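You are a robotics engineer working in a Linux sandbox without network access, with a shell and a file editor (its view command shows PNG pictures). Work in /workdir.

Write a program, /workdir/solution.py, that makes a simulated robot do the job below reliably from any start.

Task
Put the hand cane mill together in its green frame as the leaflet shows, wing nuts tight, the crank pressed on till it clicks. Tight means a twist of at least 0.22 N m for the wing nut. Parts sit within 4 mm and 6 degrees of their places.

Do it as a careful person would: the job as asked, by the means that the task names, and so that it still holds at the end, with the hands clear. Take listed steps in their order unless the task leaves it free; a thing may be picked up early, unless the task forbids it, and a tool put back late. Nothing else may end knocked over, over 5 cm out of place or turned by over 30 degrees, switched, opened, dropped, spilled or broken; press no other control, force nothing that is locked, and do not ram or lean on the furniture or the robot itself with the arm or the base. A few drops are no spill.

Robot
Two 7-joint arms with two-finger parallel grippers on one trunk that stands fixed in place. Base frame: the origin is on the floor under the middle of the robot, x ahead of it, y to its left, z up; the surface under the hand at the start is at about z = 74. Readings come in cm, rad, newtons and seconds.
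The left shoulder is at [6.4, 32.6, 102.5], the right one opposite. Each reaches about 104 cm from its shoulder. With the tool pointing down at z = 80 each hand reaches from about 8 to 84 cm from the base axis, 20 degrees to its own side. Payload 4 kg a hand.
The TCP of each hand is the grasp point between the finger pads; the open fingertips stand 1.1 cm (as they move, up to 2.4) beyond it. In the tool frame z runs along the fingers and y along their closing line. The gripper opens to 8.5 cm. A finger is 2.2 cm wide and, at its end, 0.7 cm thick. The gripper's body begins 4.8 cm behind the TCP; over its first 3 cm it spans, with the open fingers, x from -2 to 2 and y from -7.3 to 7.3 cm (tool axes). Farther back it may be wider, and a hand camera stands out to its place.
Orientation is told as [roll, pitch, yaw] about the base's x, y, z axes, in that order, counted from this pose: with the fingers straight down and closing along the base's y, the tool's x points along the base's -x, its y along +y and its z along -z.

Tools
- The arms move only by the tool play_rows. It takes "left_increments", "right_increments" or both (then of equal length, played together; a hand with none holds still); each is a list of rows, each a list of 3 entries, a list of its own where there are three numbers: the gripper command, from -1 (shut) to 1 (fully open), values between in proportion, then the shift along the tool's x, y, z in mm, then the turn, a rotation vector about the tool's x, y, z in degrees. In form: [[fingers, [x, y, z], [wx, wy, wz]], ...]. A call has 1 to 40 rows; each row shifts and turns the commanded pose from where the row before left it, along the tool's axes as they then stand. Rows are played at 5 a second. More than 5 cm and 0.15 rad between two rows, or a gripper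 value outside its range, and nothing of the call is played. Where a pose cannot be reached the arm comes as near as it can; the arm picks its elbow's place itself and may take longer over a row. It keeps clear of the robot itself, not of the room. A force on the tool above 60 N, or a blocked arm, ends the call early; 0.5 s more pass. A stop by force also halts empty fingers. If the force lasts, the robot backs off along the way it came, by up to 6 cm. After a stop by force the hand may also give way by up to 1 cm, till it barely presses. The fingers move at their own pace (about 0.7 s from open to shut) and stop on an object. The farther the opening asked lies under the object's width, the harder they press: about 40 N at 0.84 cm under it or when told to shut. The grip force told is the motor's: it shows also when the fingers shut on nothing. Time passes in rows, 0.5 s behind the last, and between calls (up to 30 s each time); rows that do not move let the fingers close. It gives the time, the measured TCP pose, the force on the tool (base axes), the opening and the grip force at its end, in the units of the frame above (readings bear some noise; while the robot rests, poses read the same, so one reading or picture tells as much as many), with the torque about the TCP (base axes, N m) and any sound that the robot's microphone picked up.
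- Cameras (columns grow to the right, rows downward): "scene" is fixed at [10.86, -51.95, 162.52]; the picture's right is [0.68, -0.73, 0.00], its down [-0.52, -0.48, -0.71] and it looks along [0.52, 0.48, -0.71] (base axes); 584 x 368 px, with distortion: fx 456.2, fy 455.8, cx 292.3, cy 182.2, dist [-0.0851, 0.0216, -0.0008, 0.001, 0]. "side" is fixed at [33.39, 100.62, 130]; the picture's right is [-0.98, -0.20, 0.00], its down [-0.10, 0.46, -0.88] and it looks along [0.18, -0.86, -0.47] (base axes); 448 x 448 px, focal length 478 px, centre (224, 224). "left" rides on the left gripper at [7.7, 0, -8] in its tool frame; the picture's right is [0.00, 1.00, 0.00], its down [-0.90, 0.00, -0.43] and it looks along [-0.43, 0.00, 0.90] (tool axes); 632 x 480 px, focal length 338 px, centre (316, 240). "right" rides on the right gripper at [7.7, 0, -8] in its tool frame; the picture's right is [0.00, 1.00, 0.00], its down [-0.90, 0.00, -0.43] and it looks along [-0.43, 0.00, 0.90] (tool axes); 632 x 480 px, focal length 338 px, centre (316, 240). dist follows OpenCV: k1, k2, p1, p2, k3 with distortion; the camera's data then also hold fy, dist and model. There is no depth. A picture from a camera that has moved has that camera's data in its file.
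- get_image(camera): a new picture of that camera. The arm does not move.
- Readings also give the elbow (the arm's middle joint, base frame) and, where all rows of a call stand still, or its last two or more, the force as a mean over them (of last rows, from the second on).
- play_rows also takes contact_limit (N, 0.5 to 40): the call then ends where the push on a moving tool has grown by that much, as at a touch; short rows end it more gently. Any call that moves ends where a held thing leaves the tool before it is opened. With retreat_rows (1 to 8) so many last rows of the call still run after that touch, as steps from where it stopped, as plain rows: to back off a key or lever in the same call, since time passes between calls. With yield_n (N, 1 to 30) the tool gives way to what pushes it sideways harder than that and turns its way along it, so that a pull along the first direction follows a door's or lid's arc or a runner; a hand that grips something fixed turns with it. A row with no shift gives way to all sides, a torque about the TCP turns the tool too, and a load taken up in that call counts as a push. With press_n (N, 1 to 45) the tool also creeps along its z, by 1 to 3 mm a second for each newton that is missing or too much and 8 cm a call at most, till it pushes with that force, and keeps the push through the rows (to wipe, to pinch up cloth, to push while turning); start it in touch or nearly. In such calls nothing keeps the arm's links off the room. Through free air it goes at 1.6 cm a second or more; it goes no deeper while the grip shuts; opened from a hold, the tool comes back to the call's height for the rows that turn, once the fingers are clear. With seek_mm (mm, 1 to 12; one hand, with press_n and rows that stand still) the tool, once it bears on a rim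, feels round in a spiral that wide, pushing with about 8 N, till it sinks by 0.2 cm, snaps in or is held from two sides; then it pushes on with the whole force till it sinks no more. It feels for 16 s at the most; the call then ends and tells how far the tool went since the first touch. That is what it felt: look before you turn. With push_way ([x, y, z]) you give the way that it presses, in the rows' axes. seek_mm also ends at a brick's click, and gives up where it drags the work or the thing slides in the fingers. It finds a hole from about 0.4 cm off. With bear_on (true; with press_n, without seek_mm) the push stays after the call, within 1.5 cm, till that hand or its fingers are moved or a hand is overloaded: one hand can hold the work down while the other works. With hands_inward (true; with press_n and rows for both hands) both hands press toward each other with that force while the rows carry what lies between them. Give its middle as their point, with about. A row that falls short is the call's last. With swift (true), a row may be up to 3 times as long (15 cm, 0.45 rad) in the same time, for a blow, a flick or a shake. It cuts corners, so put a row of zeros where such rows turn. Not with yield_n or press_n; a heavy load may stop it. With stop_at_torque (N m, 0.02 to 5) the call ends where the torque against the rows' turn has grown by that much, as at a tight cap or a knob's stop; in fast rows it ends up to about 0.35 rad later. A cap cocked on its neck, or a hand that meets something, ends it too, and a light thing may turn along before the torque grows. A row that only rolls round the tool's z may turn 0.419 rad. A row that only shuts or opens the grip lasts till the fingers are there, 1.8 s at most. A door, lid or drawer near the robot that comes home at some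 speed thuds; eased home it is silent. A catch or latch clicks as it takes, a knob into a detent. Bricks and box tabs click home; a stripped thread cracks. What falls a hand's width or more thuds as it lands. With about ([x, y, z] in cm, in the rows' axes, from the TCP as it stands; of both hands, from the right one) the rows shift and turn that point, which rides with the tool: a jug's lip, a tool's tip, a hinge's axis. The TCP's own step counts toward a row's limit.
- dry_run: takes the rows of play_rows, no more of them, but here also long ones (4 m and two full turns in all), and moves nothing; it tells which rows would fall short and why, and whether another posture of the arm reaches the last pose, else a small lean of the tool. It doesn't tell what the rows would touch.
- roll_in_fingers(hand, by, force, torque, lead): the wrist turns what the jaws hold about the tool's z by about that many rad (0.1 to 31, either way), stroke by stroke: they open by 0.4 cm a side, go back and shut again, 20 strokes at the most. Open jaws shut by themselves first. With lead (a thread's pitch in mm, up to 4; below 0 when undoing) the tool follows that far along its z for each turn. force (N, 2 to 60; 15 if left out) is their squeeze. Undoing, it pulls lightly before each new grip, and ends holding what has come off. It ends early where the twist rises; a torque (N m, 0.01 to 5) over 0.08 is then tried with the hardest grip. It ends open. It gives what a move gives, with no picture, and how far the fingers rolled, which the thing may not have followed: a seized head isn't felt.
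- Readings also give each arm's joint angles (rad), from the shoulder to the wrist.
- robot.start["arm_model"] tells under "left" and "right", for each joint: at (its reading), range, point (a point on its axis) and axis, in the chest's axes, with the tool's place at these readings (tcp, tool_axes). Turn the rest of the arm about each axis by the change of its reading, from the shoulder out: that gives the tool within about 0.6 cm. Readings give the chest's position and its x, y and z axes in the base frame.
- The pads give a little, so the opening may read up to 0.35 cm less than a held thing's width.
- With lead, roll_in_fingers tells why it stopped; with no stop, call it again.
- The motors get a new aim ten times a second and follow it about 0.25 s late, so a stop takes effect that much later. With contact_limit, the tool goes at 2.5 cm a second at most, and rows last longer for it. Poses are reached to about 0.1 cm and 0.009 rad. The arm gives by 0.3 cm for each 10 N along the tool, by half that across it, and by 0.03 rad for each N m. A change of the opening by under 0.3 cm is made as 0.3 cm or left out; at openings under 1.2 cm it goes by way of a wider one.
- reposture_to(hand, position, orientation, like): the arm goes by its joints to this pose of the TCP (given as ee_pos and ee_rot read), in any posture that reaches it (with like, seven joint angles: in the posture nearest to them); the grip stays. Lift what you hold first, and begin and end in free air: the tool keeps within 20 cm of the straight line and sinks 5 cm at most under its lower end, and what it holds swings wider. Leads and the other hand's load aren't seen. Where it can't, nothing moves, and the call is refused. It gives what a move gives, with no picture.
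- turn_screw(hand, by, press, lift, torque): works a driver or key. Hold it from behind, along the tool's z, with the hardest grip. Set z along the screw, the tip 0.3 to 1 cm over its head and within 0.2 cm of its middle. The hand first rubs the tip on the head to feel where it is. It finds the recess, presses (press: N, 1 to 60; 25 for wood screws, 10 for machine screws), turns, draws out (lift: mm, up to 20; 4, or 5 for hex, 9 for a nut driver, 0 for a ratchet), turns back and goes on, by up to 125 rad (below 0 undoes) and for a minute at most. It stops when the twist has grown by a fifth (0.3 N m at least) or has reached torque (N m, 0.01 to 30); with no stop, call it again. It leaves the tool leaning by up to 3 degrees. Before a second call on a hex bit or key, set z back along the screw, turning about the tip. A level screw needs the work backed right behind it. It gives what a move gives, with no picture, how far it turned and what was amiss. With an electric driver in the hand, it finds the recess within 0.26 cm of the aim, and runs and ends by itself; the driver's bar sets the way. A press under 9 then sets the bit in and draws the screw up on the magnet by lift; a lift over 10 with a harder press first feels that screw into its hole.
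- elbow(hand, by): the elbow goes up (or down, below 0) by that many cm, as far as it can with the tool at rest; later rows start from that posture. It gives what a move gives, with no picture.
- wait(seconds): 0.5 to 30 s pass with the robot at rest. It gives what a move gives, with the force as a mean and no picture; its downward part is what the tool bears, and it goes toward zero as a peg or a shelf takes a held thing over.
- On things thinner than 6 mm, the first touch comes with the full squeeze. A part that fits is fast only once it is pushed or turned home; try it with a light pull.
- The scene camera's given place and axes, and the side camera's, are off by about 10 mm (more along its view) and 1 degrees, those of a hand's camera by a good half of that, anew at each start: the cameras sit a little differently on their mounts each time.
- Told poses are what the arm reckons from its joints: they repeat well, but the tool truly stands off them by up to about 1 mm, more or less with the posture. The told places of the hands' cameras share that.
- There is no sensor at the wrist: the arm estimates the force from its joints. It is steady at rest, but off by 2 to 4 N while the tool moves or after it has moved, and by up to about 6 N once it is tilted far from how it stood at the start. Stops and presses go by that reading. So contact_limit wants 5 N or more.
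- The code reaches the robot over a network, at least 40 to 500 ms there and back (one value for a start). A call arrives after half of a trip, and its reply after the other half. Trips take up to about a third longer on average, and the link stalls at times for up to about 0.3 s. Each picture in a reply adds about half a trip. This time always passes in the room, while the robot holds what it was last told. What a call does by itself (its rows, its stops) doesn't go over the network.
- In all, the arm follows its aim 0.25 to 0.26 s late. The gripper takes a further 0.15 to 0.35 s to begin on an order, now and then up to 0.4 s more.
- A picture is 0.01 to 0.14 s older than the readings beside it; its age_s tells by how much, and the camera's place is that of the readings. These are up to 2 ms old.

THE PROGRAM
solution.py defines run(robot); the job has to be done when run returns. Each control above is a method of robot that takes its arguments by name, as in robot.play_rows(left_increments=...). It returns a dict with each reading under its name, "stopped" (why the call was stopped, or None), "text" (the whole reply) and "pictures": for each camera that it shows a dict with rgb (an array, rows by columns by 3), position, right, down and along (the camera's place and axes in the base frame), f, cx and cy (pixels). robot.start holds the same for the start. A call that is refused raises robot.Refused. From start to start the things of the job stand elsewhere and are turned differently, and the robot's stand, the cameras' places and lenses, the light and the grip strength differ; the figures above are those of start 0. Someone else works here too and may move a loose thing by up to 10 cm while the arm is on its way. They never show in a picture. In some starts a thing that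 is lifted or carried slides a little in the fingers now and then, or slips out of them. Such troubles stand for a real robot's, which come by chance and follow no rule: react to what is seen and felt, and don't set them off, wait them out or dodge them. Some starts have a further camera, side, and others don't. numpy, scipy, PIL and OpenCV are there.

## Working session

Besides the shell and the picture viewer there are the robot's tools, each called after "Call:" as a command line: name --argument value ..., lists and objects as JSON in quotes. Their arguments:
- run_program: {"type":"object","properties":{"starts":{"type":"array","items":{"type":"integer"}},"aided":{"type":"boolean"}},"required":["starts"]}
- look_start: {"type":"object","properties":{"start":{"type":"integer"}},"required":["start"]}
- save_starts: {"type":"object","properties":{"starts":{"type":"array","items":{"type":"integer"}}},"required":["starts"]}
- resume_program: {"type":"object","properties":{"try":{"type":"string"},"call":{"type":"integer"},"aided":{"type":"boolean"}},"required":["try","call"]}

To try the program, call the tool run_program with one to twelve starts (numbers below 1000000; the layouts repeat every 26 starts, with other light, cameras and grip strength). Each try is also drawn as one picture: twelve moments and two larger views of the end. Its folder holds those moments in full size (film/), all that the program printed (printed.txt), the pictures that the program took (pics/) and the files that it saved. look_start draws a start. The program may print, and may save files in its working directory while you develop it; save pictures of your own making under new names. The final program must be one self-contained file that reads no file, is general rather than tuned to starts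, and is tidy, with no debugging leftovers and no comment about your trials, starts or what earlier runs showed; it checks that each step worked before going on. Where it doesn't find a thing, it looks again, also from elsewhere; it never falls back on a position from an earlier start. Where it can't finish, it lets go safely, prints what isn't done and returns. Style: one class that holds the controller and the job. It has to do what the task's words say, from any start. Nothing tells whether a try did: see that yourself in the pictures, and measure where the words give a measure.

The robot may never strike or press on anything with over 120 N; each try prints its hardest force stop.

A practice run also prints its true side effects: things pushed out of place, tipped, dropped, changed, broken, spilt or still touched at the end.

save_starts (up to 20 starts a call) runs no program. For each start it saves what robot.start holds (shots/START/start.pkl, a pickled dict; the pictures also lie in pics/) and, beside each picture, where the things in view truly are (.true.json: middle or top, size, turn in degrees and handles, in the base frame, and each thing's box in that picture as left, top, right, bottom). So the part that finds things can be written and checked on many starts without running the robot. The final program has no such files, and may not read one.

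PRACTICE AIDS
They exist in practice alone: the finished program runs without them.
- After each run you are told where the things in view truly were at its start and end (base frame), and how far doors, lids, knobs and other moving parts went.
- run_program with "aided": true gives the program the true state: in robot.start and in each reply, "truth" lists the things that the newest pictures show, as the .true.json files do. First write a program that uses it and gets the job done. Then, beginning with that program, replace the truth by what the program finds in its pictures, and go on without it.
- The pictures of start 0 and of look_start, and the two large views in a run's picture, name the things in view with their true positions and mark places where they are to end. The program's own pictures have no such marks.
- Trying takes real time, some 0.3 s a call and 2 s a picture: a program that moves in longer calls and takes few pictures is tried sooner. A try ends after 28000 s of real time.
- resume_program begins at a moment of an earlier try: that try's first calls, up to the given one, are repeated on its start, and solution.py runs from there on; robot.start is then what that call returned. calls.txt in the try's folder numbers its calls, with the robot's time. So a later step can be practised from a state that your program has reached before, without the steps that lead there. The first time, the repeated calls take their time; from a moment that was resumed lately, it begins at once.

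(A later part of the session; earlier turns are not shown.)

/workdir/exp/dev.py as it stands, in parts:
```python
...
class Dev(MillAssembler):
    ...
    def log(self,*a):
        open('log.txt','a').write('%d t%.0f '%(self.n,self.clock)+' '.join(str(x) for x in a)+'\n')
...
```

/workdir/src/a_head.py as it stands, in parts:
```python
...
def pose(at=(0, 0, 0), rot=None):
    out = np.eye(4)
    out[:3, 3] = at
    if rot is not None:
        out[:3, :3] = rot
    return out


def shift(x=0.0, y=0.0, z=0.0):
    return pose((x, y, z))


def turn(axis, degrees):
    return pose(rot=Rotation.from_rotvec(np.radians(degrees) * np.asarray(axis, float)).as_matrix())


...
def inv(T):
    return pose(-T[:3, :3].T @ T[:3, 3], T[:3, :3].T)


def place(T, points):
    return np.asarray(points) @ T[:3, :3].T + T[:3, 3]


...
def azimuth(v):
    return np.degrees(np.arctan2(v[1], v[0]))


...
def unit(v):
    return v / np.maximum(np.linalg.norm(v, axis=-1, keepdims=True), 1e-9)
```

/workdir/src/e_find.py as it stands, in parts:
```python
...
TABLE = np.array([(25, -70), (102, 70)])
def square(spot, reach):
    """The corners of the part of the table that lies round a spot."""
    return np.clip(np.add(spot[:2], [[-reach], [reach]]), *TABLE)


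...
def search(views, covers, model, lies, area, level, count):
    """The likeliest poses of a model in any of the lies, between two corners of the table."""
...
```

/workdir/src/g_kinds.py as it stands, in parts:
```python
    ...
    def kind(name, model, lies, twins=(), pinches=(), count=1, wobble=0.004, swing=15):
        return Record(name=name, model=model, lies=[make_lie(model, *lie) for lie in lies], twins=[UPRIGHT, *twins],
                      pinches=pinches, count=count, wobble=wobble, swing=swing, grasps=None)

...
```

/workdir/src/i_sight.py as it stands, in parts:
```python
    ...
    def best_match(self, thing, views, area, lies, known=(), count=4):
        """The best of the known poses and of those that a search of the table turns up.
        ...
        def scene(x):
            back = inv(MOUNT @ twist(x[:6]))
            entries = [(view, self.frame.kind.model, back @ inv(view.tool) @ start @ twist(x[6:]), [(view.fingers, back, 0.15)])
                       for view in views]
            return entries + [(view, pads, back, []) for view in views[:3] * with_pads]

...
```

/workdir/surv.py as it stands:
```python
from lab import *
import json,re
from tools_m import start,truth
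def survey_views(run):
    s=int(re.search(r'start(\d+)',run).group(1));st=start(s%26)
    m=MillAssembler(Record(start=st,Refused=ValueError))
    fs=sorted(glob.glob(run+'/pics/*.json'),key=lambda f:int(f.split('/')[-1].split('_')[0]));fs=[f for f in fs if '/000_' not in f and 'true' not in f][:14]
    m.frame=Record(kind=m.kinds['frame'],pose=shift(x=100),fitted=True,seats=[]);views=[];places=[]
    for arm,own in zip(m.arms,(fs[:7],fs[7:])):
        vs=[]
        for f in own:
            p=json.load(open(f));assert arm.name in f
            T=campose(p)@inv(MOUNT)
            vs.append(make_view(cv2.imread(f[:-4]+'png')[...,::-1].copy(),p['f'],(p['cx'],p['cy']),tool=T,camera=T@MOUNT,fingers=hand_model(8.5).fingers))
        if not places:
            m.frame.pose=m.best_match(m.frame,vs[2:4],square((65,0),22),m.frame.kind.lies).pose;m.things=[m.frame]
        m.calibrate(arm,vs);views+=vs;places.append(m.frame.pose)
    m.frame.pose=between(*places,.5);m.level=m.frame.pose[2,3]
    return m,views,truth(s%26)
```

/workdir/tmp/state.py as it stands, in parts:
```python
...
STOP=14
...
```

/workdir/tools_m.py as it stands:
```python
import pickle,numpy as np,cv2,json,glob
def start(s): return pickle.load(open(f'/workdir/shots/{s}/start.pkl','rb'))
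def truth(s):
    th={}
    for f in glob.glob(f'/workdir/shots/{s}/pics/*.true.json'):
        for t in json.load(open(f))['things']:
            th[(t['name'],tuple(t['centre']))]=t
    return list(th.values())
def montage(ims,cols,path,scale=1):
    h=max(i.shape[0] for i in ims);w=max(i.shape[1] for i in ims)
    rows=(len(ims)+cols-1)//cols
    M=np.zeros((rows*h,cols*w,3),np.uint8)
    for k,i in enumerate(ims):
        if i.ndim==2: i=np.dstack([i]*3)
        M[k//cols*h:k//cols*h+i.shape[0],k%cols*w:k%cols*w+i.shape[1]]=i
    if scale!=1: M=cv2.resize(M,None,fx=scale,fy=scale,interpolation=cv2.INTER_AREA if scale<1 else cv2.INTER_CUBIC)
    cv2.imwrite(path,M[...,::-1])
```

View /workdir/tmp/a.jpg

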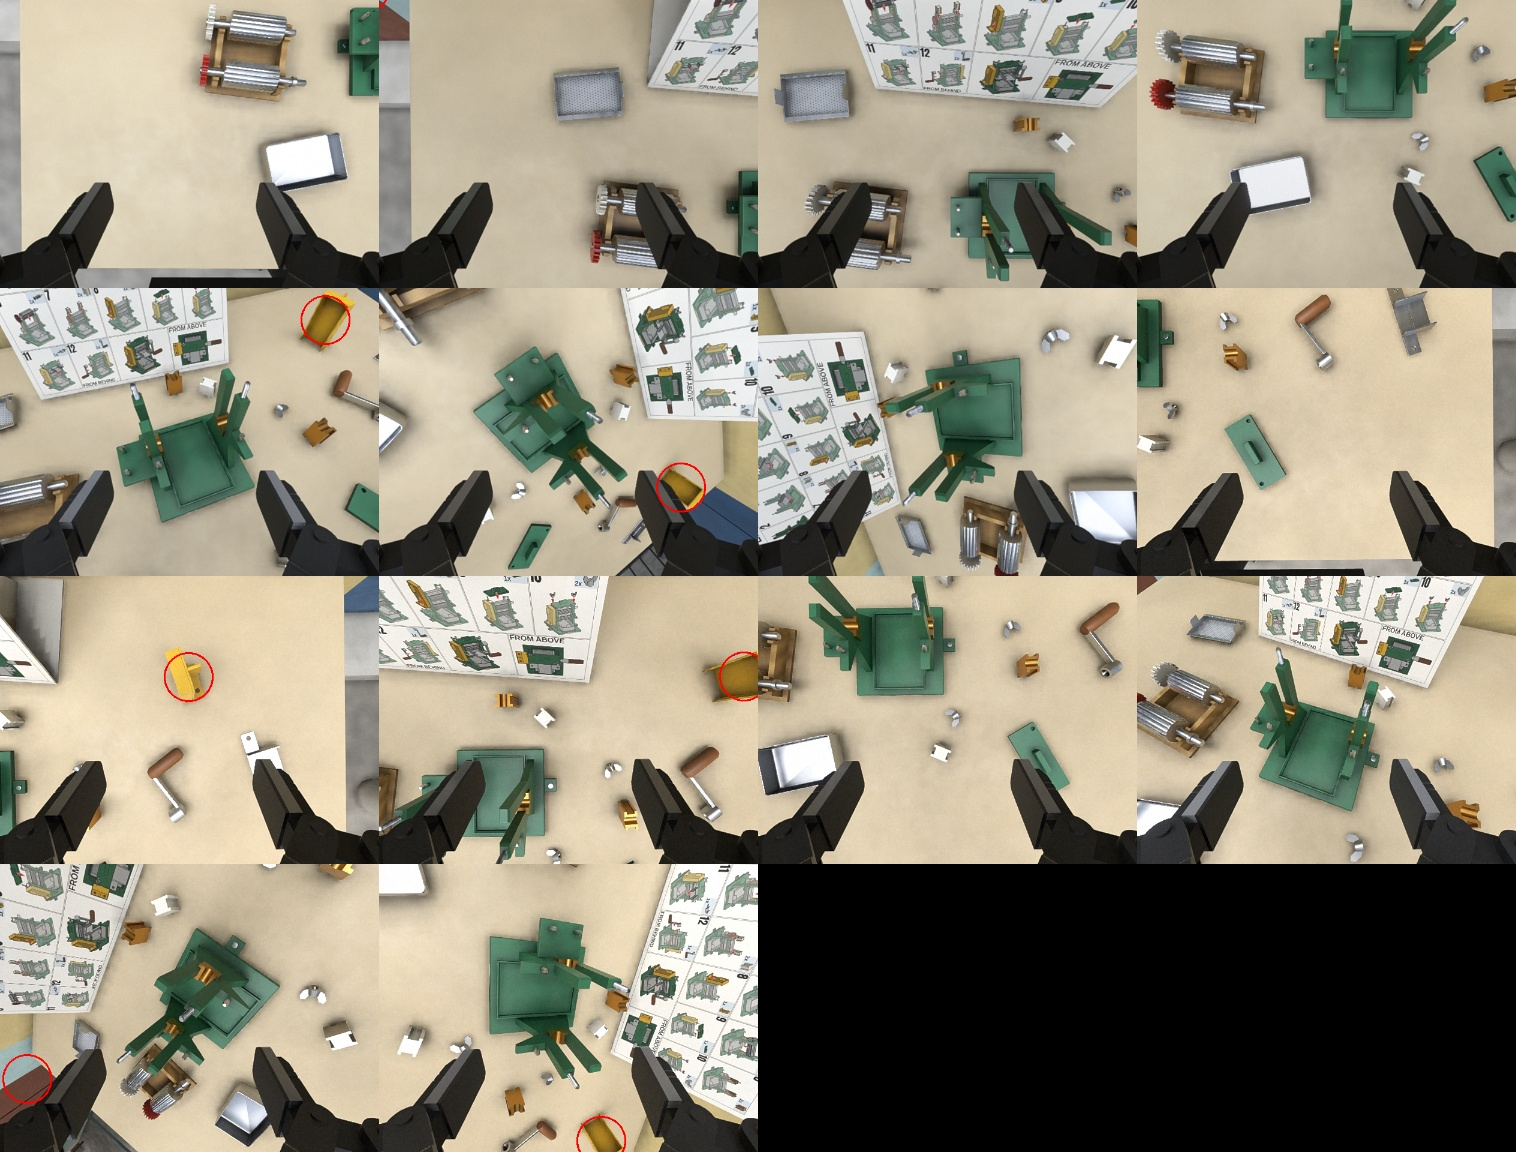

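```bash
cd /workdir && cat > tmp/g2.py <<'E'
from surv import *
m,views,tr=survey_views('runs/035_start39')
K=m.kinds;k=K['gear guard']
th=Record(kind=k,pose=shift(x=100),fitted=False,source=None,seats=[])
m.things.append(Record(kind=K['leaflet'],pose=shift(x=100),seats=[]));L=m.things[-1];L.pose=m.best_match(L,views,TABLE,L.kind.lies,count=8).pose;print(L.pose[:3,3])
for area in (square((82.7,-40.7),5),square((99,70),5),TABLE):
    r=m.best_match(th,views,area,k.lies[:1],count=8);print(place(r.pose,k.model.middle),azimuth(r.pose[:3,0]),r.support,r.matched)
# table edges
v=views[0]
def ground(v,u,w):
    d=v.camera[:3,:3]@np.r_[(np.array([u,w])-v.centre)/v.focal,1];return v.camera[:3,3]+d*(m.level-v.camera[2,3])/d[2]
print(ground(views[0],20/.6,100/.6),ground(views[1],31/.6,100/.6),ground(views[7],(1494-1137)/.6,100/.6),ground(views[8],345/.6,100/.6),ground(views[5],(722-379)/.6,(430-288)/.6))
E
python -c "exec(open('tmp/g2.py').read())"; python - <<'E'
import cv2,glob,numpy as np
ims=[cv2.resize(cv2.imread(glob.glob(f'/workdir/shots/{n}/pics/*scene.png')[0]),(390,245)) for n in range(0,40,2)]
cv2.imwrite('/workdir/tmp/a.jpg',np.vstack([np.hstack(ims[i*4:i*4+4]) for i in range(5)]))
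E
```

```text
[84.651  4.336 74.38 ]
[ 82.69  -40.559  79.538] -161.21981125875323 0.6655886977797432 1732.6973075572243
[101.178  72.631  79.552] 63.965023244714466 0.7025746478746618 278.09427878385014
[101.173  72.619  79.549] 63.96445716804192 0.7031212507049857 278.1669182949442
[54.139 70.015 74.03 ] [84.14  69.847 74.03 ] [ 54.065 -69.932  74.03 ] [ 83.571 -69.748  74.03 ] [107.245 -41.933  74.03 ]
```

View /workdir/tmp/a.jpg

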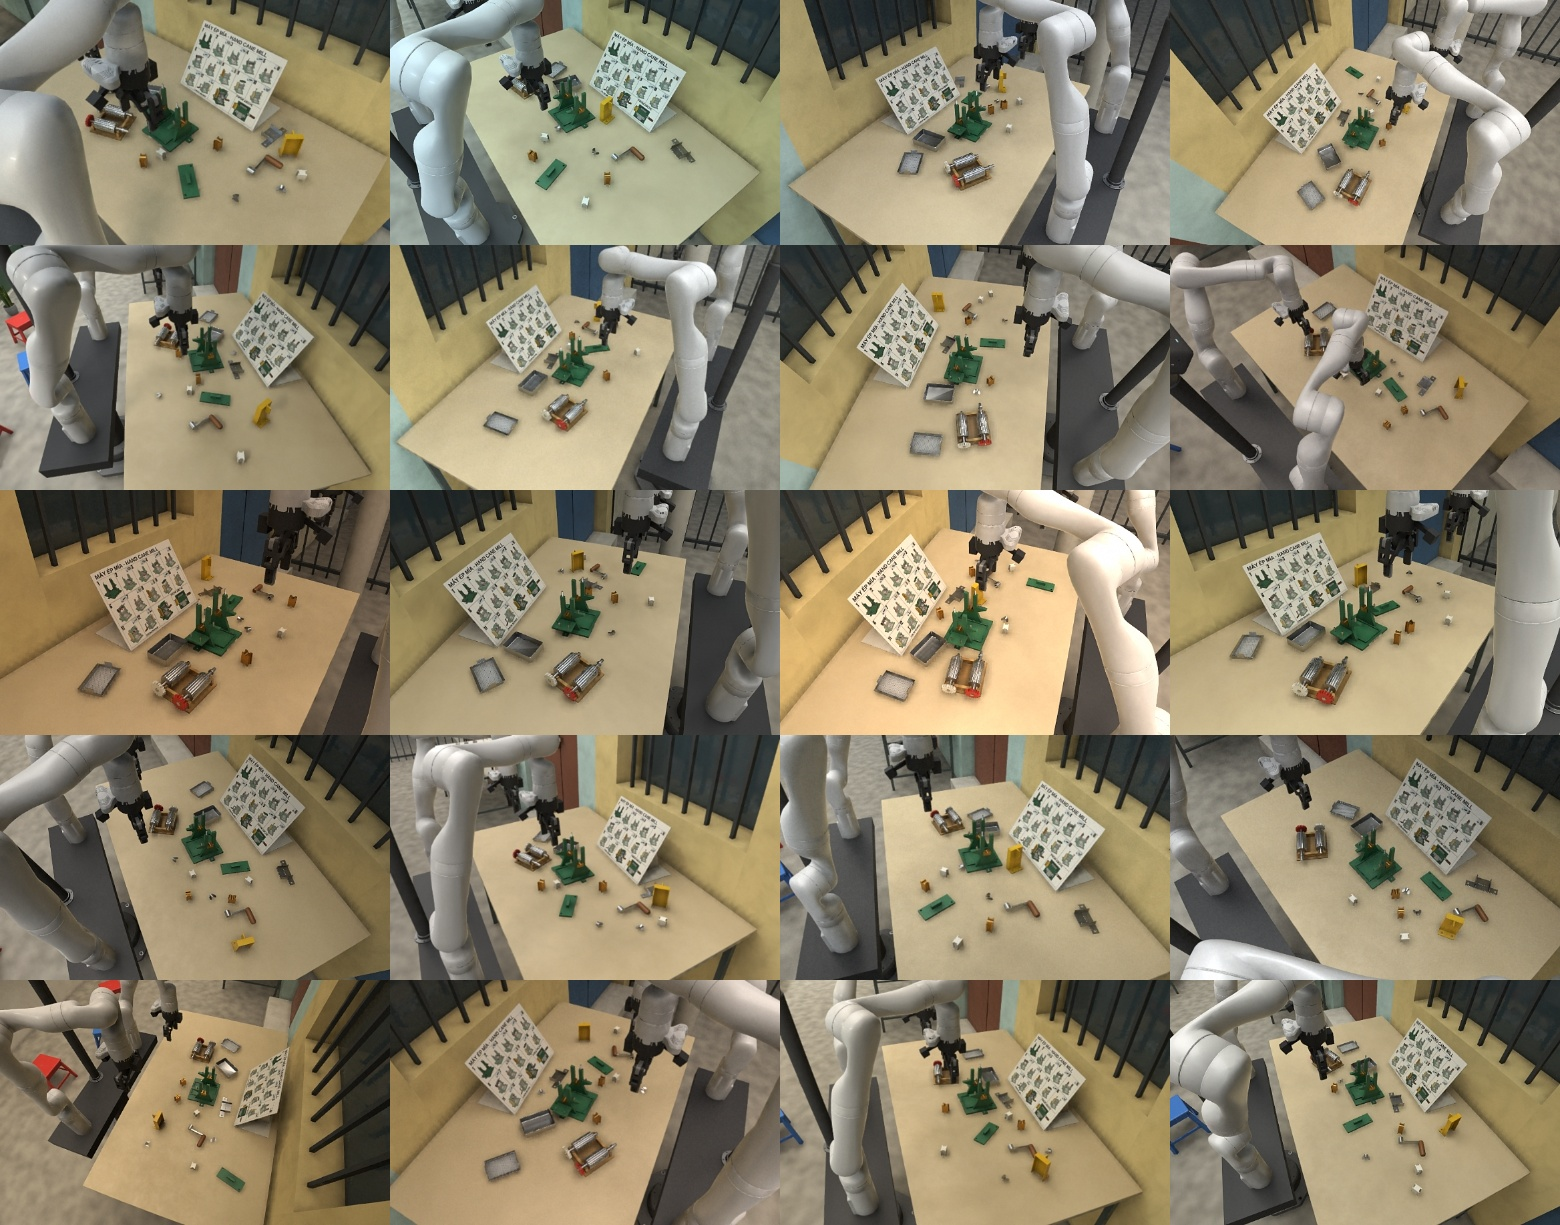

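```bash
cd /workdir && ls runs/035_start28/o03[2-9]* runs/035_start47/o01[89]* | tr '\n' ' '; python - <<'E'
import cv2,glob,numpy as np
fs=['runs/035_start28/o0325.jpg','runs/035_start28/o0361.jpg','runs/035_start28/o0375.jpg','runs/035_start28/o0377.jpg','runs/035_start47/o0185.jpg','runs/035_start47/o0195.jpg']
ims=[cv2.resize(cv2.imread(f),(632,480)) if cv2.imread(f) is not None else np.zeros((480,632,3),np.uint8) for f in fs]
cv2.imwrite('/workdir/tmp/a.jpg',np.vstack([np.hstack(ims[i*3:i*3+3]) for i in range(2)]))
E
awk '$1>=704' runs/035_start45/log.txt | grep -v "route\|drift\|STATE" | cut -c1-200 | head -120
```

```text
runs/035_start28/o0325.jpg runs/035_start28/o0352.jpg runs/035_start28/o0361.jpg runs/035_start28/o0370.jpg runs/035_start28/o0375.jpg runs/035_start28/o0377.jpg runs/035_start28/o0385.jpg runs/035_start28/o0392.jpg runs/035_start28/o0399.jpg runs/035_start47/o0185.jpg runs/035_start47/o0195.jpg 705 t1220   wait None
706 t1222   rows 10 {'contact_limit': 20} [63.55, -13.6, 93.54] F [0.0, -0.4, 0.1] T -0.08 w 0.0 
706 t1222 FIND crank
716 t1239  find crank 3 q0.87 [ 60.76 -22.07  75.13] [-0.  0.  1.] []
716 t1239 PLAN crank right  w2.4 cost5.0 legs1 lean15@123 cam123 -> lean21@46 cam94 [63.98 -7.82 87.08] cpu0.4
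719 t1243  place crank True q0.73 L796 [ 60.78 -22.03  75.14] d [0.03 0.02 0.  ] [-0.08 -0.12  0.04]
720 t1246   rows 10 {'contact_limit': 7} [55.86, -22.17, 80.84] F [0.8, -3.6, -1.6] T -0.05 w 3.56 
721 t1246  place crank True q0.71 L799 [ 60.79 -22.07  75.16] d [-0.02 -0.05  0.02] [ 0.05 -0.07  0.12]
722 t1249   rows 7 {'contact_limit': 7} [55.38, -21.42, 77.59] F [1.4, -3.0, 0.3] T -0.1 w 3.56 
723 t1250   rows 4 {'contact_limit': 7} [55.29, -21.28, 76.88] F [0.5, 0.8, 0.6] T 0.03 w 3.56 
726 t1255   rows 4 {'contact_limit': 25} [55.34, -21.41, 78.84] F [-0.2, -0.3, -2.5] T -0.09 w 2.4 
727 t1255  grip crank q0.81 L705 d [ 0.04  0.01 -0.03] [-0.34 -0.05 -0.2 ] w 2.4
727 t1255 PLAN crank right held w2.4 cost4.3 legs1 lean15@123 cam123 -> lean21@46 cam94 [63.98 -7.82 87.08] cpu0.2
730 t1257  grip crank q0.82 L705 d [ 0. -0. -0.] [-0.02 -0.    0.  ] w 2.4
730 t1257  off seat [ 0.09 -4.83  0.09] [ 0.05 -0.53 -0.24]
731 t1259   rows 6 {'contact_limit': 8} [63.5, -10.48, 88.77] F [1.4, -2.0, -1.8] T -0.02 w 2.4 
732 t1259  grip crank q0.79 L651 d [ 0. -0. -0.] [-0.01 -0.   -0.  ] w 2.4
732 t1259  off seat [ 0.04 -1.9  -0.03] [-0.17  0.09 -0.13]
733 t1262   rows 8 {'contact_limit': 8} [63.48, -8.51, 88.8] F [-1.0, -3.1, -4.9] T -0.08 w 2.4 
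734 t1262  grip crank q0.71 L452 d [ 0. -0.  0.] [ 0.04  0.02 -0.01] w 2.4
734 t1262  off seat [ 0.02  0.12 -0.06] [-0.14  0.15 -0.12]
735 t1265   rows 10 {'press_n': 28, 'push_way': [0.9662311535870901, -0.0026216847171666243, 0.25766351042979535]} [63.62, -8.19, 88.75] F [-6.6, -28.4, 1.3] T 0.06 w 2.4 
736 t1267   rows 10 {'press_n': 35, 'push_way': [0.9726586372975234, -0.0072410967390699275, 0.2321265642026784]} [63.62, -8.15, 88.78] F [-2.4, -34.2, 3.8] T 0.1 w 2.4 
737 t1270   rows 10 {'press_n': 42, 'push_way': [0.9769029588415465, -0.00841122408570955, 0.21351782201027358]} [63.64, -8.09, 88.8] F [-1.9, -2.6, -1.8] T -0.09 w 2.4 stopped in row 10 (right hand):
737 t1270   extra {'stops so far': 1}
738 t1273   rows 10 {'press_n': 2, 'push_way': [0.9840686155947791, -0.009114177868397345, 0.17755531972643776]} [63.64, -8.08, 88.8] F [-0.5, -1.9, -3.1] T -0.1 w 2.4 
738 t1273   extra {'stops so far': 1}
739 t1274   extra {'stops so far': 1}
740 t1277   rows 11 {'contact_limit': 10} [63.58, -8.97, 88.79] F [0.0, -2.1, -2.7] T 0.09 w 2.36 
740 t1277   extra {'stops so far': 1}
740 t1277 TROUBLE the crank doesn't click ['File "solution.py", line 1663, in fit', 'ile "solution.py", line 1798, in advance', 'ile "solution.py", line 1623, in advance', 'le "solution.py", line 1514
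741 t1278   wait None
742 t1281   rows 10 {'contact_limit': 20} [63.47, -13.66, 88.82] F [-0.7, -1.7, -2.7] T -0.01 w 2.36 
742 t1281   extra {'stops so far': 1}
743 t1281  grip crank q0.82 L692 d [-0.25 -0.03 -0.12] [ 2.02  1.91 -0.06] w 2.36
743 t1281 PLAN crank right held w2.4 cost6.4 legs1 lean21@54 cam95 -> lean33@28 cam98 [63.98 -7.82 87.08] cpu0.2
745 t1283   extra {'stops so far': 1}
746 t1283  grip crank q0.83 L692 d [-0. -0. -0.] [ 0.02 -0.   -0.  ] w 2.36
746 t1283  off seat [-0.05 -4.88  0.16] [-0.19  0.02  0.18]
747 t1285   rows 6 {'contact_limit': 8} [63.26, -10.18, 88.37] F [0.0, 0.0, -3.8] T -0.03 w 2.36 
747 t1285   extra {'stops so far': 1}
748 t1285  grip crank q0.81 L624 d [-0. -0.  0.] [ 0.01 -0.    0.  ] w 2.36
748 t1285  off seat [ 0.09 -1.81 -0.14] [-0.17  0.17 -0.29]
749 t1286   extra {'stops so far': 1}
750 t1286  grip crank q0.81 L645 d [-0. -0. -0.] [ 0.01 -0.    0.  ] w 2.36
750 t1286  off seat [-0.01 -1.94  0.09] [ 0.08 -0.42  0.2 ]
751 t1287   extra {'stops so far': 1}
752 t1287  grip crank q0.81 L628 d [-0. -0. -0.] [ 0.01 -0.    0.  ] w 2.36
752 t1287  off seat [ 0.06 -1.87 -0.02] [-0.25  0.05  0.2 ]
753 t1290   rows 8 {'contact_limit': 8} [63.13, -8.24, 88.53] F [-1.1, -1.3, -0.5] T -0.05 w 2.36 
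753 t1290   extra {'stops so far': 1}
754 t1290  grip crank q0.78 L462 d [-0. -0.  0.] [0.02 0.   0.01] w 2.36
754 t1290  off seat [ 0.03  0.09 -0.02] [ 0.2  -0.01 -0.27]
755 t1293   rows 10 {'press_n': 28, 'push_way': [0.9730067192533209, -0.017634645523502888, 0.23010202859850895]} [63.16, -8.11, 88.55] F [-9.1, -28.1, 7.4] T 0.3 w 2.4 
755 t1293   extra {'stops so far': 1}
756 t1296   rows 10 {'press_n': 35, 'push_way': [0.9809639597313601, -0.014178338902646937, 0.19367158907318463]} [63.14, -8.02, 88.54] F [1.9, -1.2, -1.1] T -0.04 w 2.4 stopped in row 10 (right hand)
756 t1296   extra {'stops so far': 2}
757 t1299   rows 10 {'press_n': 42, 'push_way': [0.9901138167225381, -0.01751060232778566, 0.13916899346207368]} [63.11, -8.02, 88.54] F [0.2, -4.8, -0.7] T 0.18 w 2.4 stopped in row 10 (right hand): 
757 t1299   extra {'stops so far': 3}
758 t1302   rows 10 {'press_n': 2, 'push_way': [0.9943450944550059, -0.045908892484728216, 0.09576119633803361]} [63.16, -8.32, 88.52] F [-0.4, -2.7, -0.2] T 0.09 w 2.36 
758 t1302   extra {'stops so far': 3}
759 t1304   extra {'stops so far': 3}
760 t1306   rows 10 {'contact_limit': 10} [63.12, -9.13, 88.51] F [2.0, 1.5, 2.0] T 0.06 w 2.2 
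760 t1306   extra {'stops so far': 3}
760 t1306 TROUBLE the crank doesn't click ['File "solution.py", line 1663, in fit', 'ile "solution.py", line 1798, in advance', 'ile "solution.py", line 1623, in advance', 'le "solution.py", line 1514
761 t1308   wait None
762 t1312   rows 10 {'contact_limit': 20} [63.16, -13.41, 88.26] F [-1.7, -0.4, -3.0] T -0.07 w 2.2 
762 t1312   extra {'stops so far': 3}
763 t1312  grip crank q0.40 L668 d [-0.    0.   -0.12] [ 0.07  1.19 -0.02] w 2.2
763 t1312 PLAN crank right held w2.4 cost7.0 legs1 lean33@29 cam98 -> lean15@90 cam90 [63.98 -7.82 87.08] cpu0.2
765 t1314   extra {'stops so far': 3}
766 t1314  grip crank q0.39 L668 d [-0.  0. -0.] [ 0.  0. -0.] w 2.2
766 t1314  off seat [ 0.09 -4.89 -0.02] [-0.22 -0.06 -0.  ]
767 t1316   rows 6 {'contact_limit': 8} [63.9, -10.08, 88.74] F [-1.3, -1.8, -3.0] T -0.07 w 2.2 
767 t1316   extra {'stops so far': 3}
768 t1316  grip crank q0.32 L603 d [-0.  0.  0.] [0. 0. 0.] w 2.2
768 t1316 TROUBLE the crank isn't seen in the fingers ['File "solution.py", line 1774, in sight', 'File "solution.py", line 1468, in sight', ' "solution.py", line 1767, in check_grip', ' "solution.py"
769 t1318   wait None
770 t1321   rows 8 {'contact_limit': 20} [63.84, -13.26, 88.62] F [-0.8, -1.5, -1.1] T -0.08 w 2.2 
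770 t1321   extra {'stops so far': 3}
771 t1321  grip crank q0.39 L668 d [-0.  0. -0.] [ 0.  0. -0.] w 2.2
771 t1321 PLAN crank right held w2.4 cost7.3 legs1 lean15@90 cam90 -> lean21@46 cam94 [63.98 -7.82 87.08] cpu0.2
773 t1323   extra {'stops so far': 3}
774 t1323  grip crank q0.39 L668 d [-0.  0. -0.] [ 0.  0. -0.] w 2.2
774 t1323  off seat [ 0.13 -4.9  -0.  ] [-0.05  0.1  -0.08]
775 t1325   rows 6 {'contact_limit': 8} [63.49, -10.12, 88.7] F [-1.0, -0.3, -1.5] T -0.16 w 2.2 
775 t1325   extra {'stops so far': 3}
776 t1325  grip crank q0.33 L604 d [-0.  0.  0.] [0. 0. 0.] w 2.2
776 t1325 TROUBLE the crank isn't seen in the fingers ['File "solution.py", line 1774, in sight', 'File "solution.py", line 1468, in sight', ' "solution.py", line 1767, in check_grip', ' "solution.py"
777 t1327   wait None
778 t1329   rows 8 {'contact_limit': 20} [63.48, -13.25, 88.71] F [0.2, -1.8, -2.0] T -0.01 w 2.2 
778 t1329   extra {'stops so far': 3}
779 t1329  grip crank q0.39 L668 d [-0.  0. -0.] [ 0.  0. -0.] w 2.2
779 t1329 PLAN crank right held w2.4 cost9.0 legs2 lean21@46 cam94 -> lean15@90 cam90 [ 60.76 -19.7   75.14] cpu1.5
781 t1333   extra {'stops so far': 3}
782 t1333  grip crank q0.39 L675 d [-0.  0. -0.] [-0. -0.  0.] w 2.28
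783 t1335   rows 4 {'contact_limit': 7} [60.64, -20.22, 76.96] F [1.7, 1.2, 2.7] T 0.11 w 2.36 
783 t1335   extra {'stops so far': 3}
784 t1336   rows 3 {'contact_limit': 5} [60.71, -20.09, 76.64] F [0.8, -0.5, 1.3] T 0.0 w 2.36 
784 t1336   extra {'stops so far': 3}
785 t1338   extra {'stops so far': 3}
786 t1339   extra {'stops so far': 3}
786 t1339 PLAN crank right  w2.3 cost5.4 legs1 lean0@0 cam90 -> lean15@-1 cam90 [63.98 -7.82 87.08] cpu0.5
788 t1341   extra {'stops so far': 3}
789 t1341  place crank True q0.82 L956 [ 64.84 -24.12  75.14] d [-0.13 -0.08  0.01] [ 0.02  0.03 -0.49]
790 t1344   rows 10 {'contact_limit': 7} [69.13, -24.83, 80.84] F [1.3, -1.7, 0.2] T 0.04 w 3.6 
790 t1344   extra {'stops so far': 3}
791 t1344  place crank True q0.83 L1256 [ 64.87 -24.13  75.17] d [ 0.03 -0.01  0.03] [ 0.08  0.04 -0.06]
792 t1347   rows 8 {'contact_limit': 7} [69.13, -24.84, 77.44] F [0.0, -0.7, -1.2] T 0.02 w 3.6 
792 t1347   extra {'stops so far': 3}
793 t1348   rows 4 {'contact_limit': 7} [69.11, -24.84, 76.75] F [0.9, -0.8, -2.3] T 0.05 w 3.6 
793 t1348   extra {'stops so far': 3}
794 t1350   extra {'stops so far': 3}
795 t1351   extra {'stops so far': 3}
796 t1352   rows 4 {'contact_limit': 25} [69.05, -24.86, 78.83] F [-1.1, -2.2, -1.2] T -0.1 w 2.36 
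796 t1352   extra {'stops so far': 3}
797 t1352  grip crank q0.79 L1294 d [ 0.06 -0.04 -0.03] [ 0.22  0.06 -0.01] w 2.36
797 t1352 PLAN crank right held w2.3 cost4.1 legs1 lean0@108 cam89 -> lean15@-1 cam90 [63.98 -7.82 87.08] cpu0.1
799 t1354   extra {'stops so far': 3}
800 t1354  grip crank q0.85 L1299 d [ 0.  0. -0.] [ 0.   -0.    0.01] w 2.36
```

View /workdir/tmp/a.jpg

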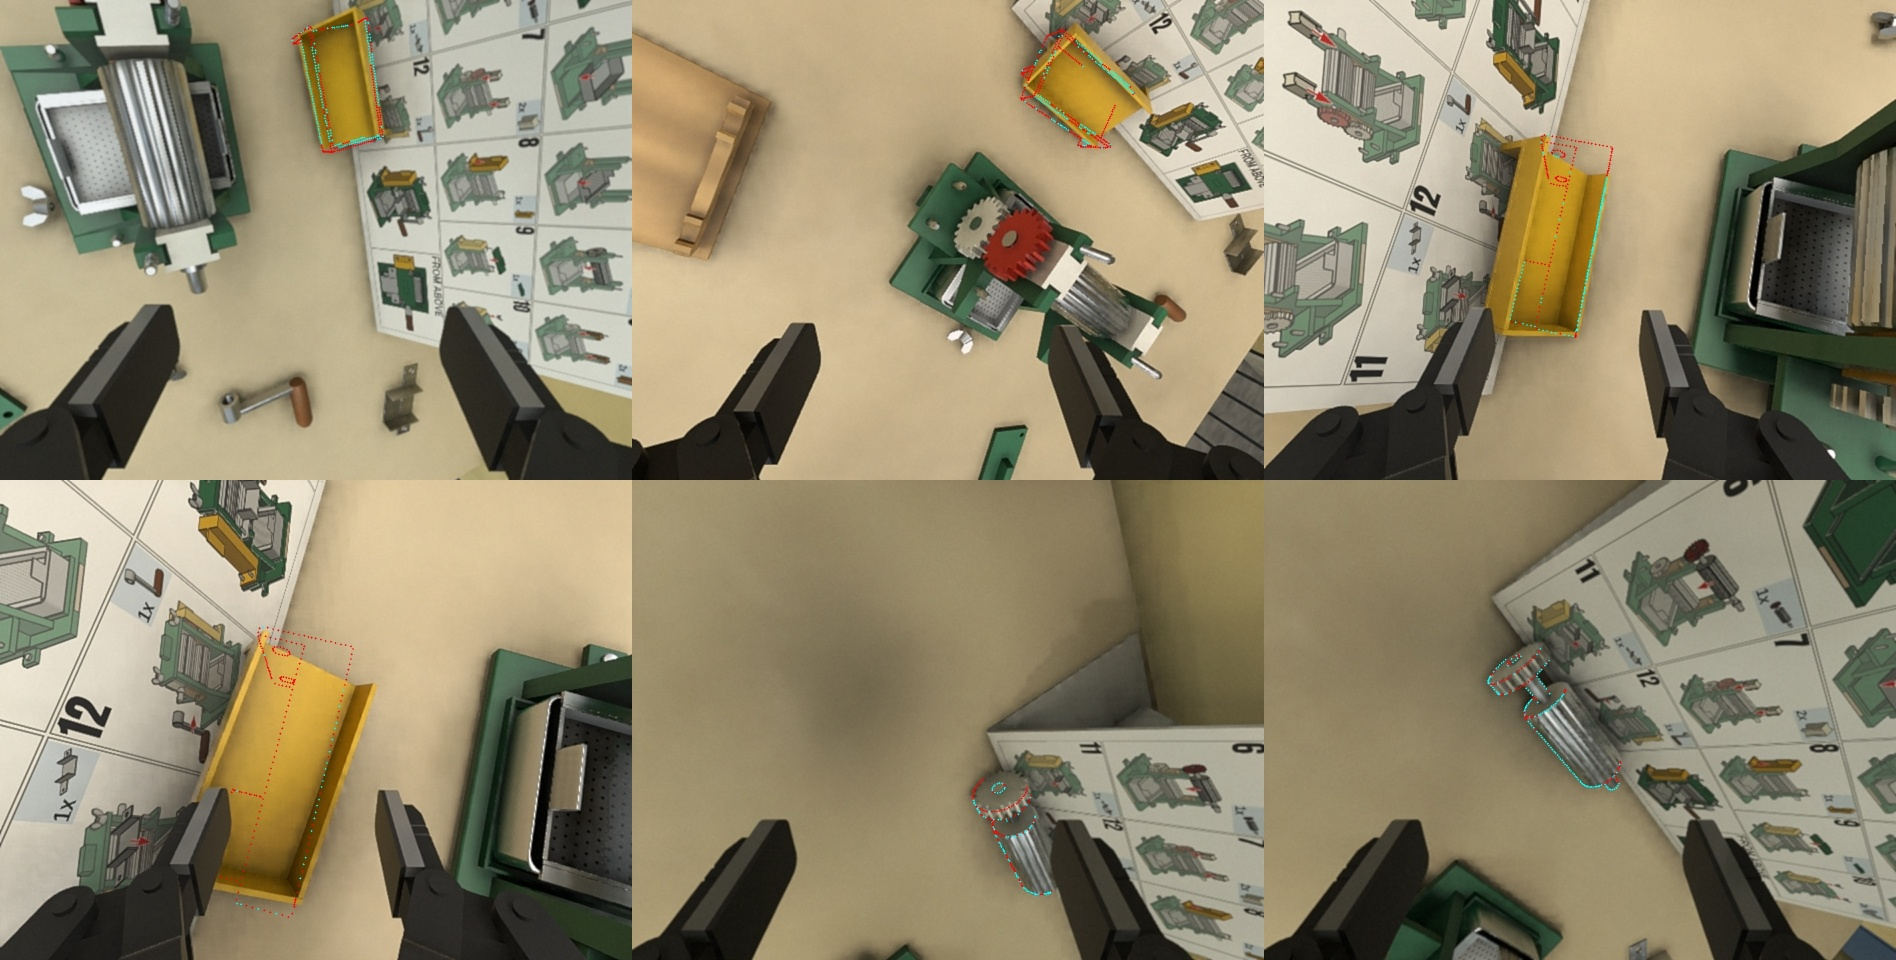

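```bash
cd /workdir && grep -h "^737 \|^756 " runs/035_start45/log.txt | cut -c150-330; python - <<'E'
import glob,re
for f in sorted(glob.glob('/workdir/runs/0[23]*/log.txt')):
    L=open(f).read().split('\n');out=[]
    for i,l in enumerate(L):
        if 'PLAN crank' in l and 'held' in l: plan=re.search(r'-> (lean\S+ cam\S+)',l).group(1)
        m=re.search(r"'press_n': (\d+).*'push_way': \[(\S+), (\S+), (\S+)\]\} (\[.*?\]) F (\[.*?\]) T \S+ w (\S+) ?(.*)",l)
        if m and int(m.group(1))>20:
            snap='snap' in L[i+1] or 'click' in L[i+1]
            if m.group(1)=='28': out.append('\n   '+plan+' z%.2f'%float(m.group(4)))
            out.append('%s F%s%s%s'%(m.group(1),m.group(6).replace(' ',''),' SNAP'*snap,' STOP'*bool(m.group(8))))
    if out: print(f.split('/')[-2],' | '.join(out).lstrip())
E
```

```text
-1.8] T -0.09 w 2.4 stopped in row 10 (right hand): the arm was blocked (hand on something outside); the commanded pose is now the

 -1.1] T -0.04 w 2.4 stopped in row 10 (right hand): the arm was blocked (hand on something outside); the commanded pose is now the

025_start0 32 F[-8.1,-31.3,2.6] SNAP
026_start3 30 F[-9.9,-29.9,0.9] SNAP
031_start11 30 F[-10.3,-30.3,5.2] SNAP
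031_start2 30 F[-4.9,-29.7,2.3] | 36 F[-11.1,-33.6,7.8] | 44 F[-0.2,-4.6,-1.1] STOP
031_start8 30 F[-7.7,-27.9,3.7] | 36 F[-1.7,-2.5,-0.2] SNAP STOP
034_start31 lean21@46 cam-86 z0.26 | 28 F[-4.9,-28.1,3.6] | 35 F[-9.5,-36.2,5.1] SNAP
034_start33 lean21@46 cam-86 z0.26 | 28 F[-9.3,-27.7,6.0] | 35 F[-13.8,-35.5,7.2] SNAP
034_start42 lean21@46 cam-86 z0.25 | 28 F[-5.6,-28.4,-0.2] SNAP
034_start49 lean21@46 cam-86 z0.26 | 28 F[6.7,-28.5,-4.0] SNAP
035_start36 lean21@46 cam-86 z0.25 | 28 F[8.2,-28.3,-3.4] SNAP
035_start45 lean21@46 cam94 z0.26 | 28 F[-6.6,-28.4,1.3] | 35 F[-2.4,-34.2,3.8] | 42 F[-1.9,-2.6,-1.8] STOP | 
   lean33@28 cam98 z0.23 | 28 F[-9.1,-28.1,7.4] | 35 F[1.9,-1.2,-1.1] STOP | 42 F[0.2,-4.8,-0.7] STOP | 
   lean15@-1 cam90 z-0.00 | 28 F[0.8,-24.8,0.7] | 35 F[0.5,-33.0,-0.1] SNAP
035_start51 lean21@47 cam-86 z0.26 | 28 F[-4.6,-27.9,2.4] | 35 F[-8.2,-34.8,4.0] SNAP
```

```bash
cd /workdir; for r in 025_start0 026_start3 031_start11 031_start2 031_start8 034_start49 035_start36; do echo $r $(grep "PLAN crank" runs/$r/log.txt | tail -1 | cut -c1-130); done; awk '$1>=797 && $1<=816' runs/035_start45/log.txt | grep -v "drift\|STATE\|extra" | cut -c1-220
```

```text
025_start0 548 t979 PLAN crank right held w2.4 cost4.5 legs1 lean15@92 cam-89 -> lean15@90 cam-90 [63.94 2.1 87.13] cpu0.2
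026_start3 586 t1222 PLAN crank right held w2.4 cost4.4 legs1 lean15@89 cam-92 -> lean15@91 cam-90 [64.05 -7.88 87.1 ] cpu0.2
031_start11 608 t1044 PLAN crank right held w2.4 cost4.4 legs1 lean15@83 cam-97 -> lean15@89 cam-90 [64.1 -2.85 87.08] cpu0.1
031_start2 1659 t2875 PLAN crank right w2.3 cost8.7 legs1 lean15@100 cam100 -> lean15@-90 cam-90 [ 64.06 -12.88 87.13] cpu0.2
031_start8 623 t1256 PLAN crank right held w2.4 cost4.4 legs1 lean15@115 cam-65 -> lean15@90 cam-90 [63.9 -7.92 87.16] cpu0.1
034_start49 842 t1399 PLAN crank left held w2.4 cost4.4 legs1 lean15@-119 cam62 -> lean21@46 cam-86 [63.98 2.13 87.08] cpu0.2
035_start36 848 t1451 PLAN crank left held w2.4 cost4.4 legs1 lean15@-126 cam55 -> lean21@46 cam-86 [63.95 2.12 87.06] cpu0.2
797 t1352  grip crank q0.79 L1294 d [ 0.06 -0.04 -0.03] [ 0.22  0.06 -0.01] w 2.36
797 t1352 PLAN crank right held w2.3 cost4.1 legs1 lean0@108 cam89 -> lean15@-1 cam90 [63.98 -7.82 87.08] cpu0.1
799 t1354  route right True [ 71.82 -17.84  90.87] err [0.13 0.13] cpu0.0 2s [-0.01  0.89 -0.62  1.1   0.66  1.07  0.95]
800 t1354  grip crank q0.85 L1299 d [ 0.  0. -0.] [ 0.   -0.    0.01] w 2.36
800 t1354  off seat [ 0.22 -5.   -0.01] [ 0.12  0.04 -0.07]
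801 t1356   rows 7 {'contact_limit': 8} [71.66, -14.62, 90.89] F [1.0, -1.9, -2.7] T 0.01 w 2.36 
802 t1356  grip crank q0.84 L1255 d [ 0.  0. -0.] [ 0.01  0.   -0.01] w 2.36
802 t1356  off seat [-0.06 -1.79 -0.06] [ 0.02  0.1  -0.09]
804 t1358  grip crank q0.85 L1269 d [ 0.  0. -0.] [ 0.01  0.   -0.01] w 2.36
804 t1358  off seat [-0.04 -1.78  0.04] [ 0.03  0.1  -0.09]
806 t1359  grip crank q0.86 L1300 d [ 0.  0. -0.] [ 0.01  0.   -0.01] w 2.36
806 t1359  off seat [ 0.01 -1.94  0.03] [ 0.06  0.11 -0.09]
807 t1361   rows 8 {'contact_limit': 8} [71.74, -12.79, 90.95] F [0.7, -3.8, -1.3] T 0.11 w 2.36 
808 t1361  grip crank q0.84 L1190 d [-0. -0. -0.] [ 0.01  0.01 -0.01] w 2.36
808 t1361  off seat [-0.02  0.03  0.01] [-0.22 -0.24  0.4 ]
809 t1364   rows 10 {'press_n': 28, 'push_way': [0.9999579891904304, 0.007926899585630516, -0.004602620687222492]} [72.19, -11.86, 90.91] F [0.8, -24.8, 0.7] T 0.52 w 2.52 
810 t1367   rows 10 {'press_n': 35, 'push_way': [0.9991963439980538, 0.013056413412632816, -0.037897179442822795]} [72.2, -10.39, 90.79] F [0.5, -33.0, -0.1] T 0.77 w 2.56 
811 t1369   rows 10 {'press_n': 2, 'push_way': [0.9987957987946303, 0.015183629550171917, -0.046652006429299835]} [71.8, -11.03, 90.69] F [3.0, -2.8, -4.5] T -0.29 w 2.36 
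815 t1377   wait None
816 t1377 SITS crank True q0.85 L1038 [0.08 0.2  0.04] [  0.41 -19.92   0.67]
```

```bash
cd /workdir && for r in 034_start31 034_start49 035_start36 035_start45 035_start51; do echo $r; grep -B8 "'press_n': 28" runs/$r/log.txt | grep "route" | cut -c1-200; grep -A3 "PLAN crank.*held" runs/$r/log.txt | grep route | cut -c1-200; done; ls runs/035_start45/s07*.pkl runs/035_start45/s06[6-9]*.pkl; grep "STATE step 13" runs/035_start45/log.txt | head -3
```

```text
034_start31
712 t1419  route right True [ 63.57 -13.62  88.46] err [0.11 0.33] cpu0.0 3s [ 0.31  0.65  0.13  1.55 -0.45  0.68 -1.44]
034_start49
815 t1351 TROUBLE dropped ['ile "solution.py", line 1568, in advance', 'File "solution.py", line 1436, in insert', 'File "solution.py", line 960, in travel', 'solution.py", line 1679, in follow_route'
844 t1406  route left True [63.64 -3.55 88.47] err [0.06 0.29] cpu0.1 7s [0.77 1.04 0.13 0.74 0.26 1.36 0.78]
035_start36
823 t1407 TROUBLE dropped ['ile "solution.py", line 1616, in advance', 'File "solution.py", line 1484, in insert', 'File "solution.py", line 968, in travel', 'solution.py", line 1727, in follow_route'
850 t1457  route left True [63.5  -3.61 88.76] err [0.09 0.41] cpu0.1 7s [ 0.7   1.02 -0.08  0.77  0.45  1.35  0.69]
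035_start45
704 t1218 TROUBLE dropped ['ile "solution.py", line 1616, in advance', 'File "solution.py", line 1484, in insert', 'File "solution.py", line 968, in travel', 'solution.py", line 1727, in follow_route'
729 t1257  route right True [ 63.55 -13.56  88.78] err [0.14 0.5 ] cpu0.0 3s [-0.26  0.84 -0.9   1.51  0.69  0.76  0.83]
745 t1283  route right True [ 63.14 -13.24  88.55] err [0.08 0.35] cpu0.0 2s [-0.01  0.62 -0.45  1.84  0.99  0.23  0.42]
765 t1314  route right True [ 63.98 -13.18  88.68] err [0.12 0.22] cpu0.0 3s [-0.11  0.93 -0.76  1.18  0.46  1.13  1.  ]
773 t1323  route right True [ 63.58 -13.17  88.62] err [0.13 0.11] cpu0.0 2s [-0.15  0.78 -0.73  1.53  0.62  0.71  0.84]
781 t1333  route right True [ 60.76 -20.06  78.71] err [0.54 1.4 ] cpu0.0 4s [-0.27  0.97 -0.74  1.48  0.55  0.82  1.02]
799 t1354  route right True [ 71.82 -17.84  90.87] err [0.13 0.13] cpu0.0 2s [-0.01  0.89 -0.62  1.1   0.66  1.07  0.95]
035_start51
767 t1468  route right True [ 63.67 -13.58  88.5 ] err [0.14 0.12] cpu0.0 4s [ 0.13  0.67 -0.14  1.53 -0.2   0.65 -1.63]
runs/035_start45/s0664.pkl
runs/035_start45/s0674.pkl
runs/035_start45/s0686.pkl
runs/035_start45/s0700.pkl
runs/035_start45/s0706.pkl
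runs/035_start45/s0727.pkl
runs/035_start45/s0743.pkl
runs/035_start45/s0763.pkl
runs/035_start45/s0771.pkl
runs/035_start45/s0779.pkl
runs/035_start45/s0786.pkl
runs/035_start45/s0797.pkl
686 t1182 STATE step 13
700 t1211 STATE step 13
706 t1222 STATE step 13
```

```bash
cd /workdir && cat > tmp/c1.py <<'E'
from lab import *
from tools_m import start
st=start(19)
def jac(name,q):
    J=st['arm_model'][name];T=pose(st['chest position'],np.transpose(st['chest axes']));P=[];A=[]
    for at,p,a,qq in zip(J['at'],J['point'],unit(np.array(J['axis'])),q):
        P.append(place(T,p));A.append(T[:3,:3]@a);T=T@pose(p)@turn(a,np.degrees(qq-at))@inv(pose(p))
    tcp=place(T,J['tcp']);return np.array([np.cross(a,tcp-p) for a,p in zip(A,P)])/100,tcp
if __name__=='__main__':
  for tag,n,q in [('45a ok34 blk42','right',[-0.26,0.84,-0.9,1.51,0.69,0.76,0.83]),('45b ok28 blk35','right',[-0.01,0.62,-0.45,1.84,0.99,0.23,0.42]),('31 ok36','right',[0.31,0.65,0.13,1.55,-0.45,0.68,-1.44]),('49 ok28','left',[0.77,1.04,0.13,0.74,0.26,1.36,0.78]),('51 ok35','right',[0.13,0.67,-0.14,1.53,-0.2,0.65,-1.63]),('45c ok33','right',[-0.01,0.89,-0.62,1.1,0.66,1.07,0.95])]:
    J,t=jac(n,q);print(tag,t.round(),'Nm at 35N',(35*J[:,1]).round(1))
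E
python -c "exec(open('tmp/c1.py').read())"; for r in 031_start2 031_start8 031_start11 026_start3 034_start33; do echo $r; grep -B14 "'press_n': \(30\|28\)" runs/$r/log.txt | grep "route" | tail -1| cut -c1-200; done
```

```text
45a ok34 blk42 [ 64. -13.  89.] Nm at 35N [ 20.2   1.2 -16.9   0.7  -5.3  -7.   -0. ]
45b ok28 blk35 [ 63. -13.  89.] Nm at 35N [ 20.1   0.  -19.1  -2.9  -1.   -9.6  -0. ]
31 ok36 [ 63. -13.  89.] Nm at 35N [ 20.1  -1.5 -18.7  -4.3  -6.5   1.4   0. ]
49 ok28 [63. -4. 88.] Nm at 35N [-20.1   3.4  13.1   9.2   7.2   7.4   0. ]
51 ok35 [ 64. -14.  88.] Nm at 35N [ 20.2  -0.6 -18.8  -2.9  -6.3  -0.5   0. ]
45c ok33 [ 72. -18.  91.] Nm at 35N [ 23.1   0.  -17.7   0.5  -7.7  -6.4  -0. ]
031_start2
631 t1099  route right True [ 64.04 -18.59  88.66] err [0.1  0.27] cpu0.0 3s [ 0.08  0.79 -0.06  1.23 -0.24  1.1  -1.59]
031_start8
031_start11
026_start3
588 t1226  route right True [ 64.04 -13.61  88.6 ] err [0.16 0.29] cpu0.0 4s [ 0.21  0.81  0.04  1.19 -0.33  1.12 -1.61]
034_start33
```

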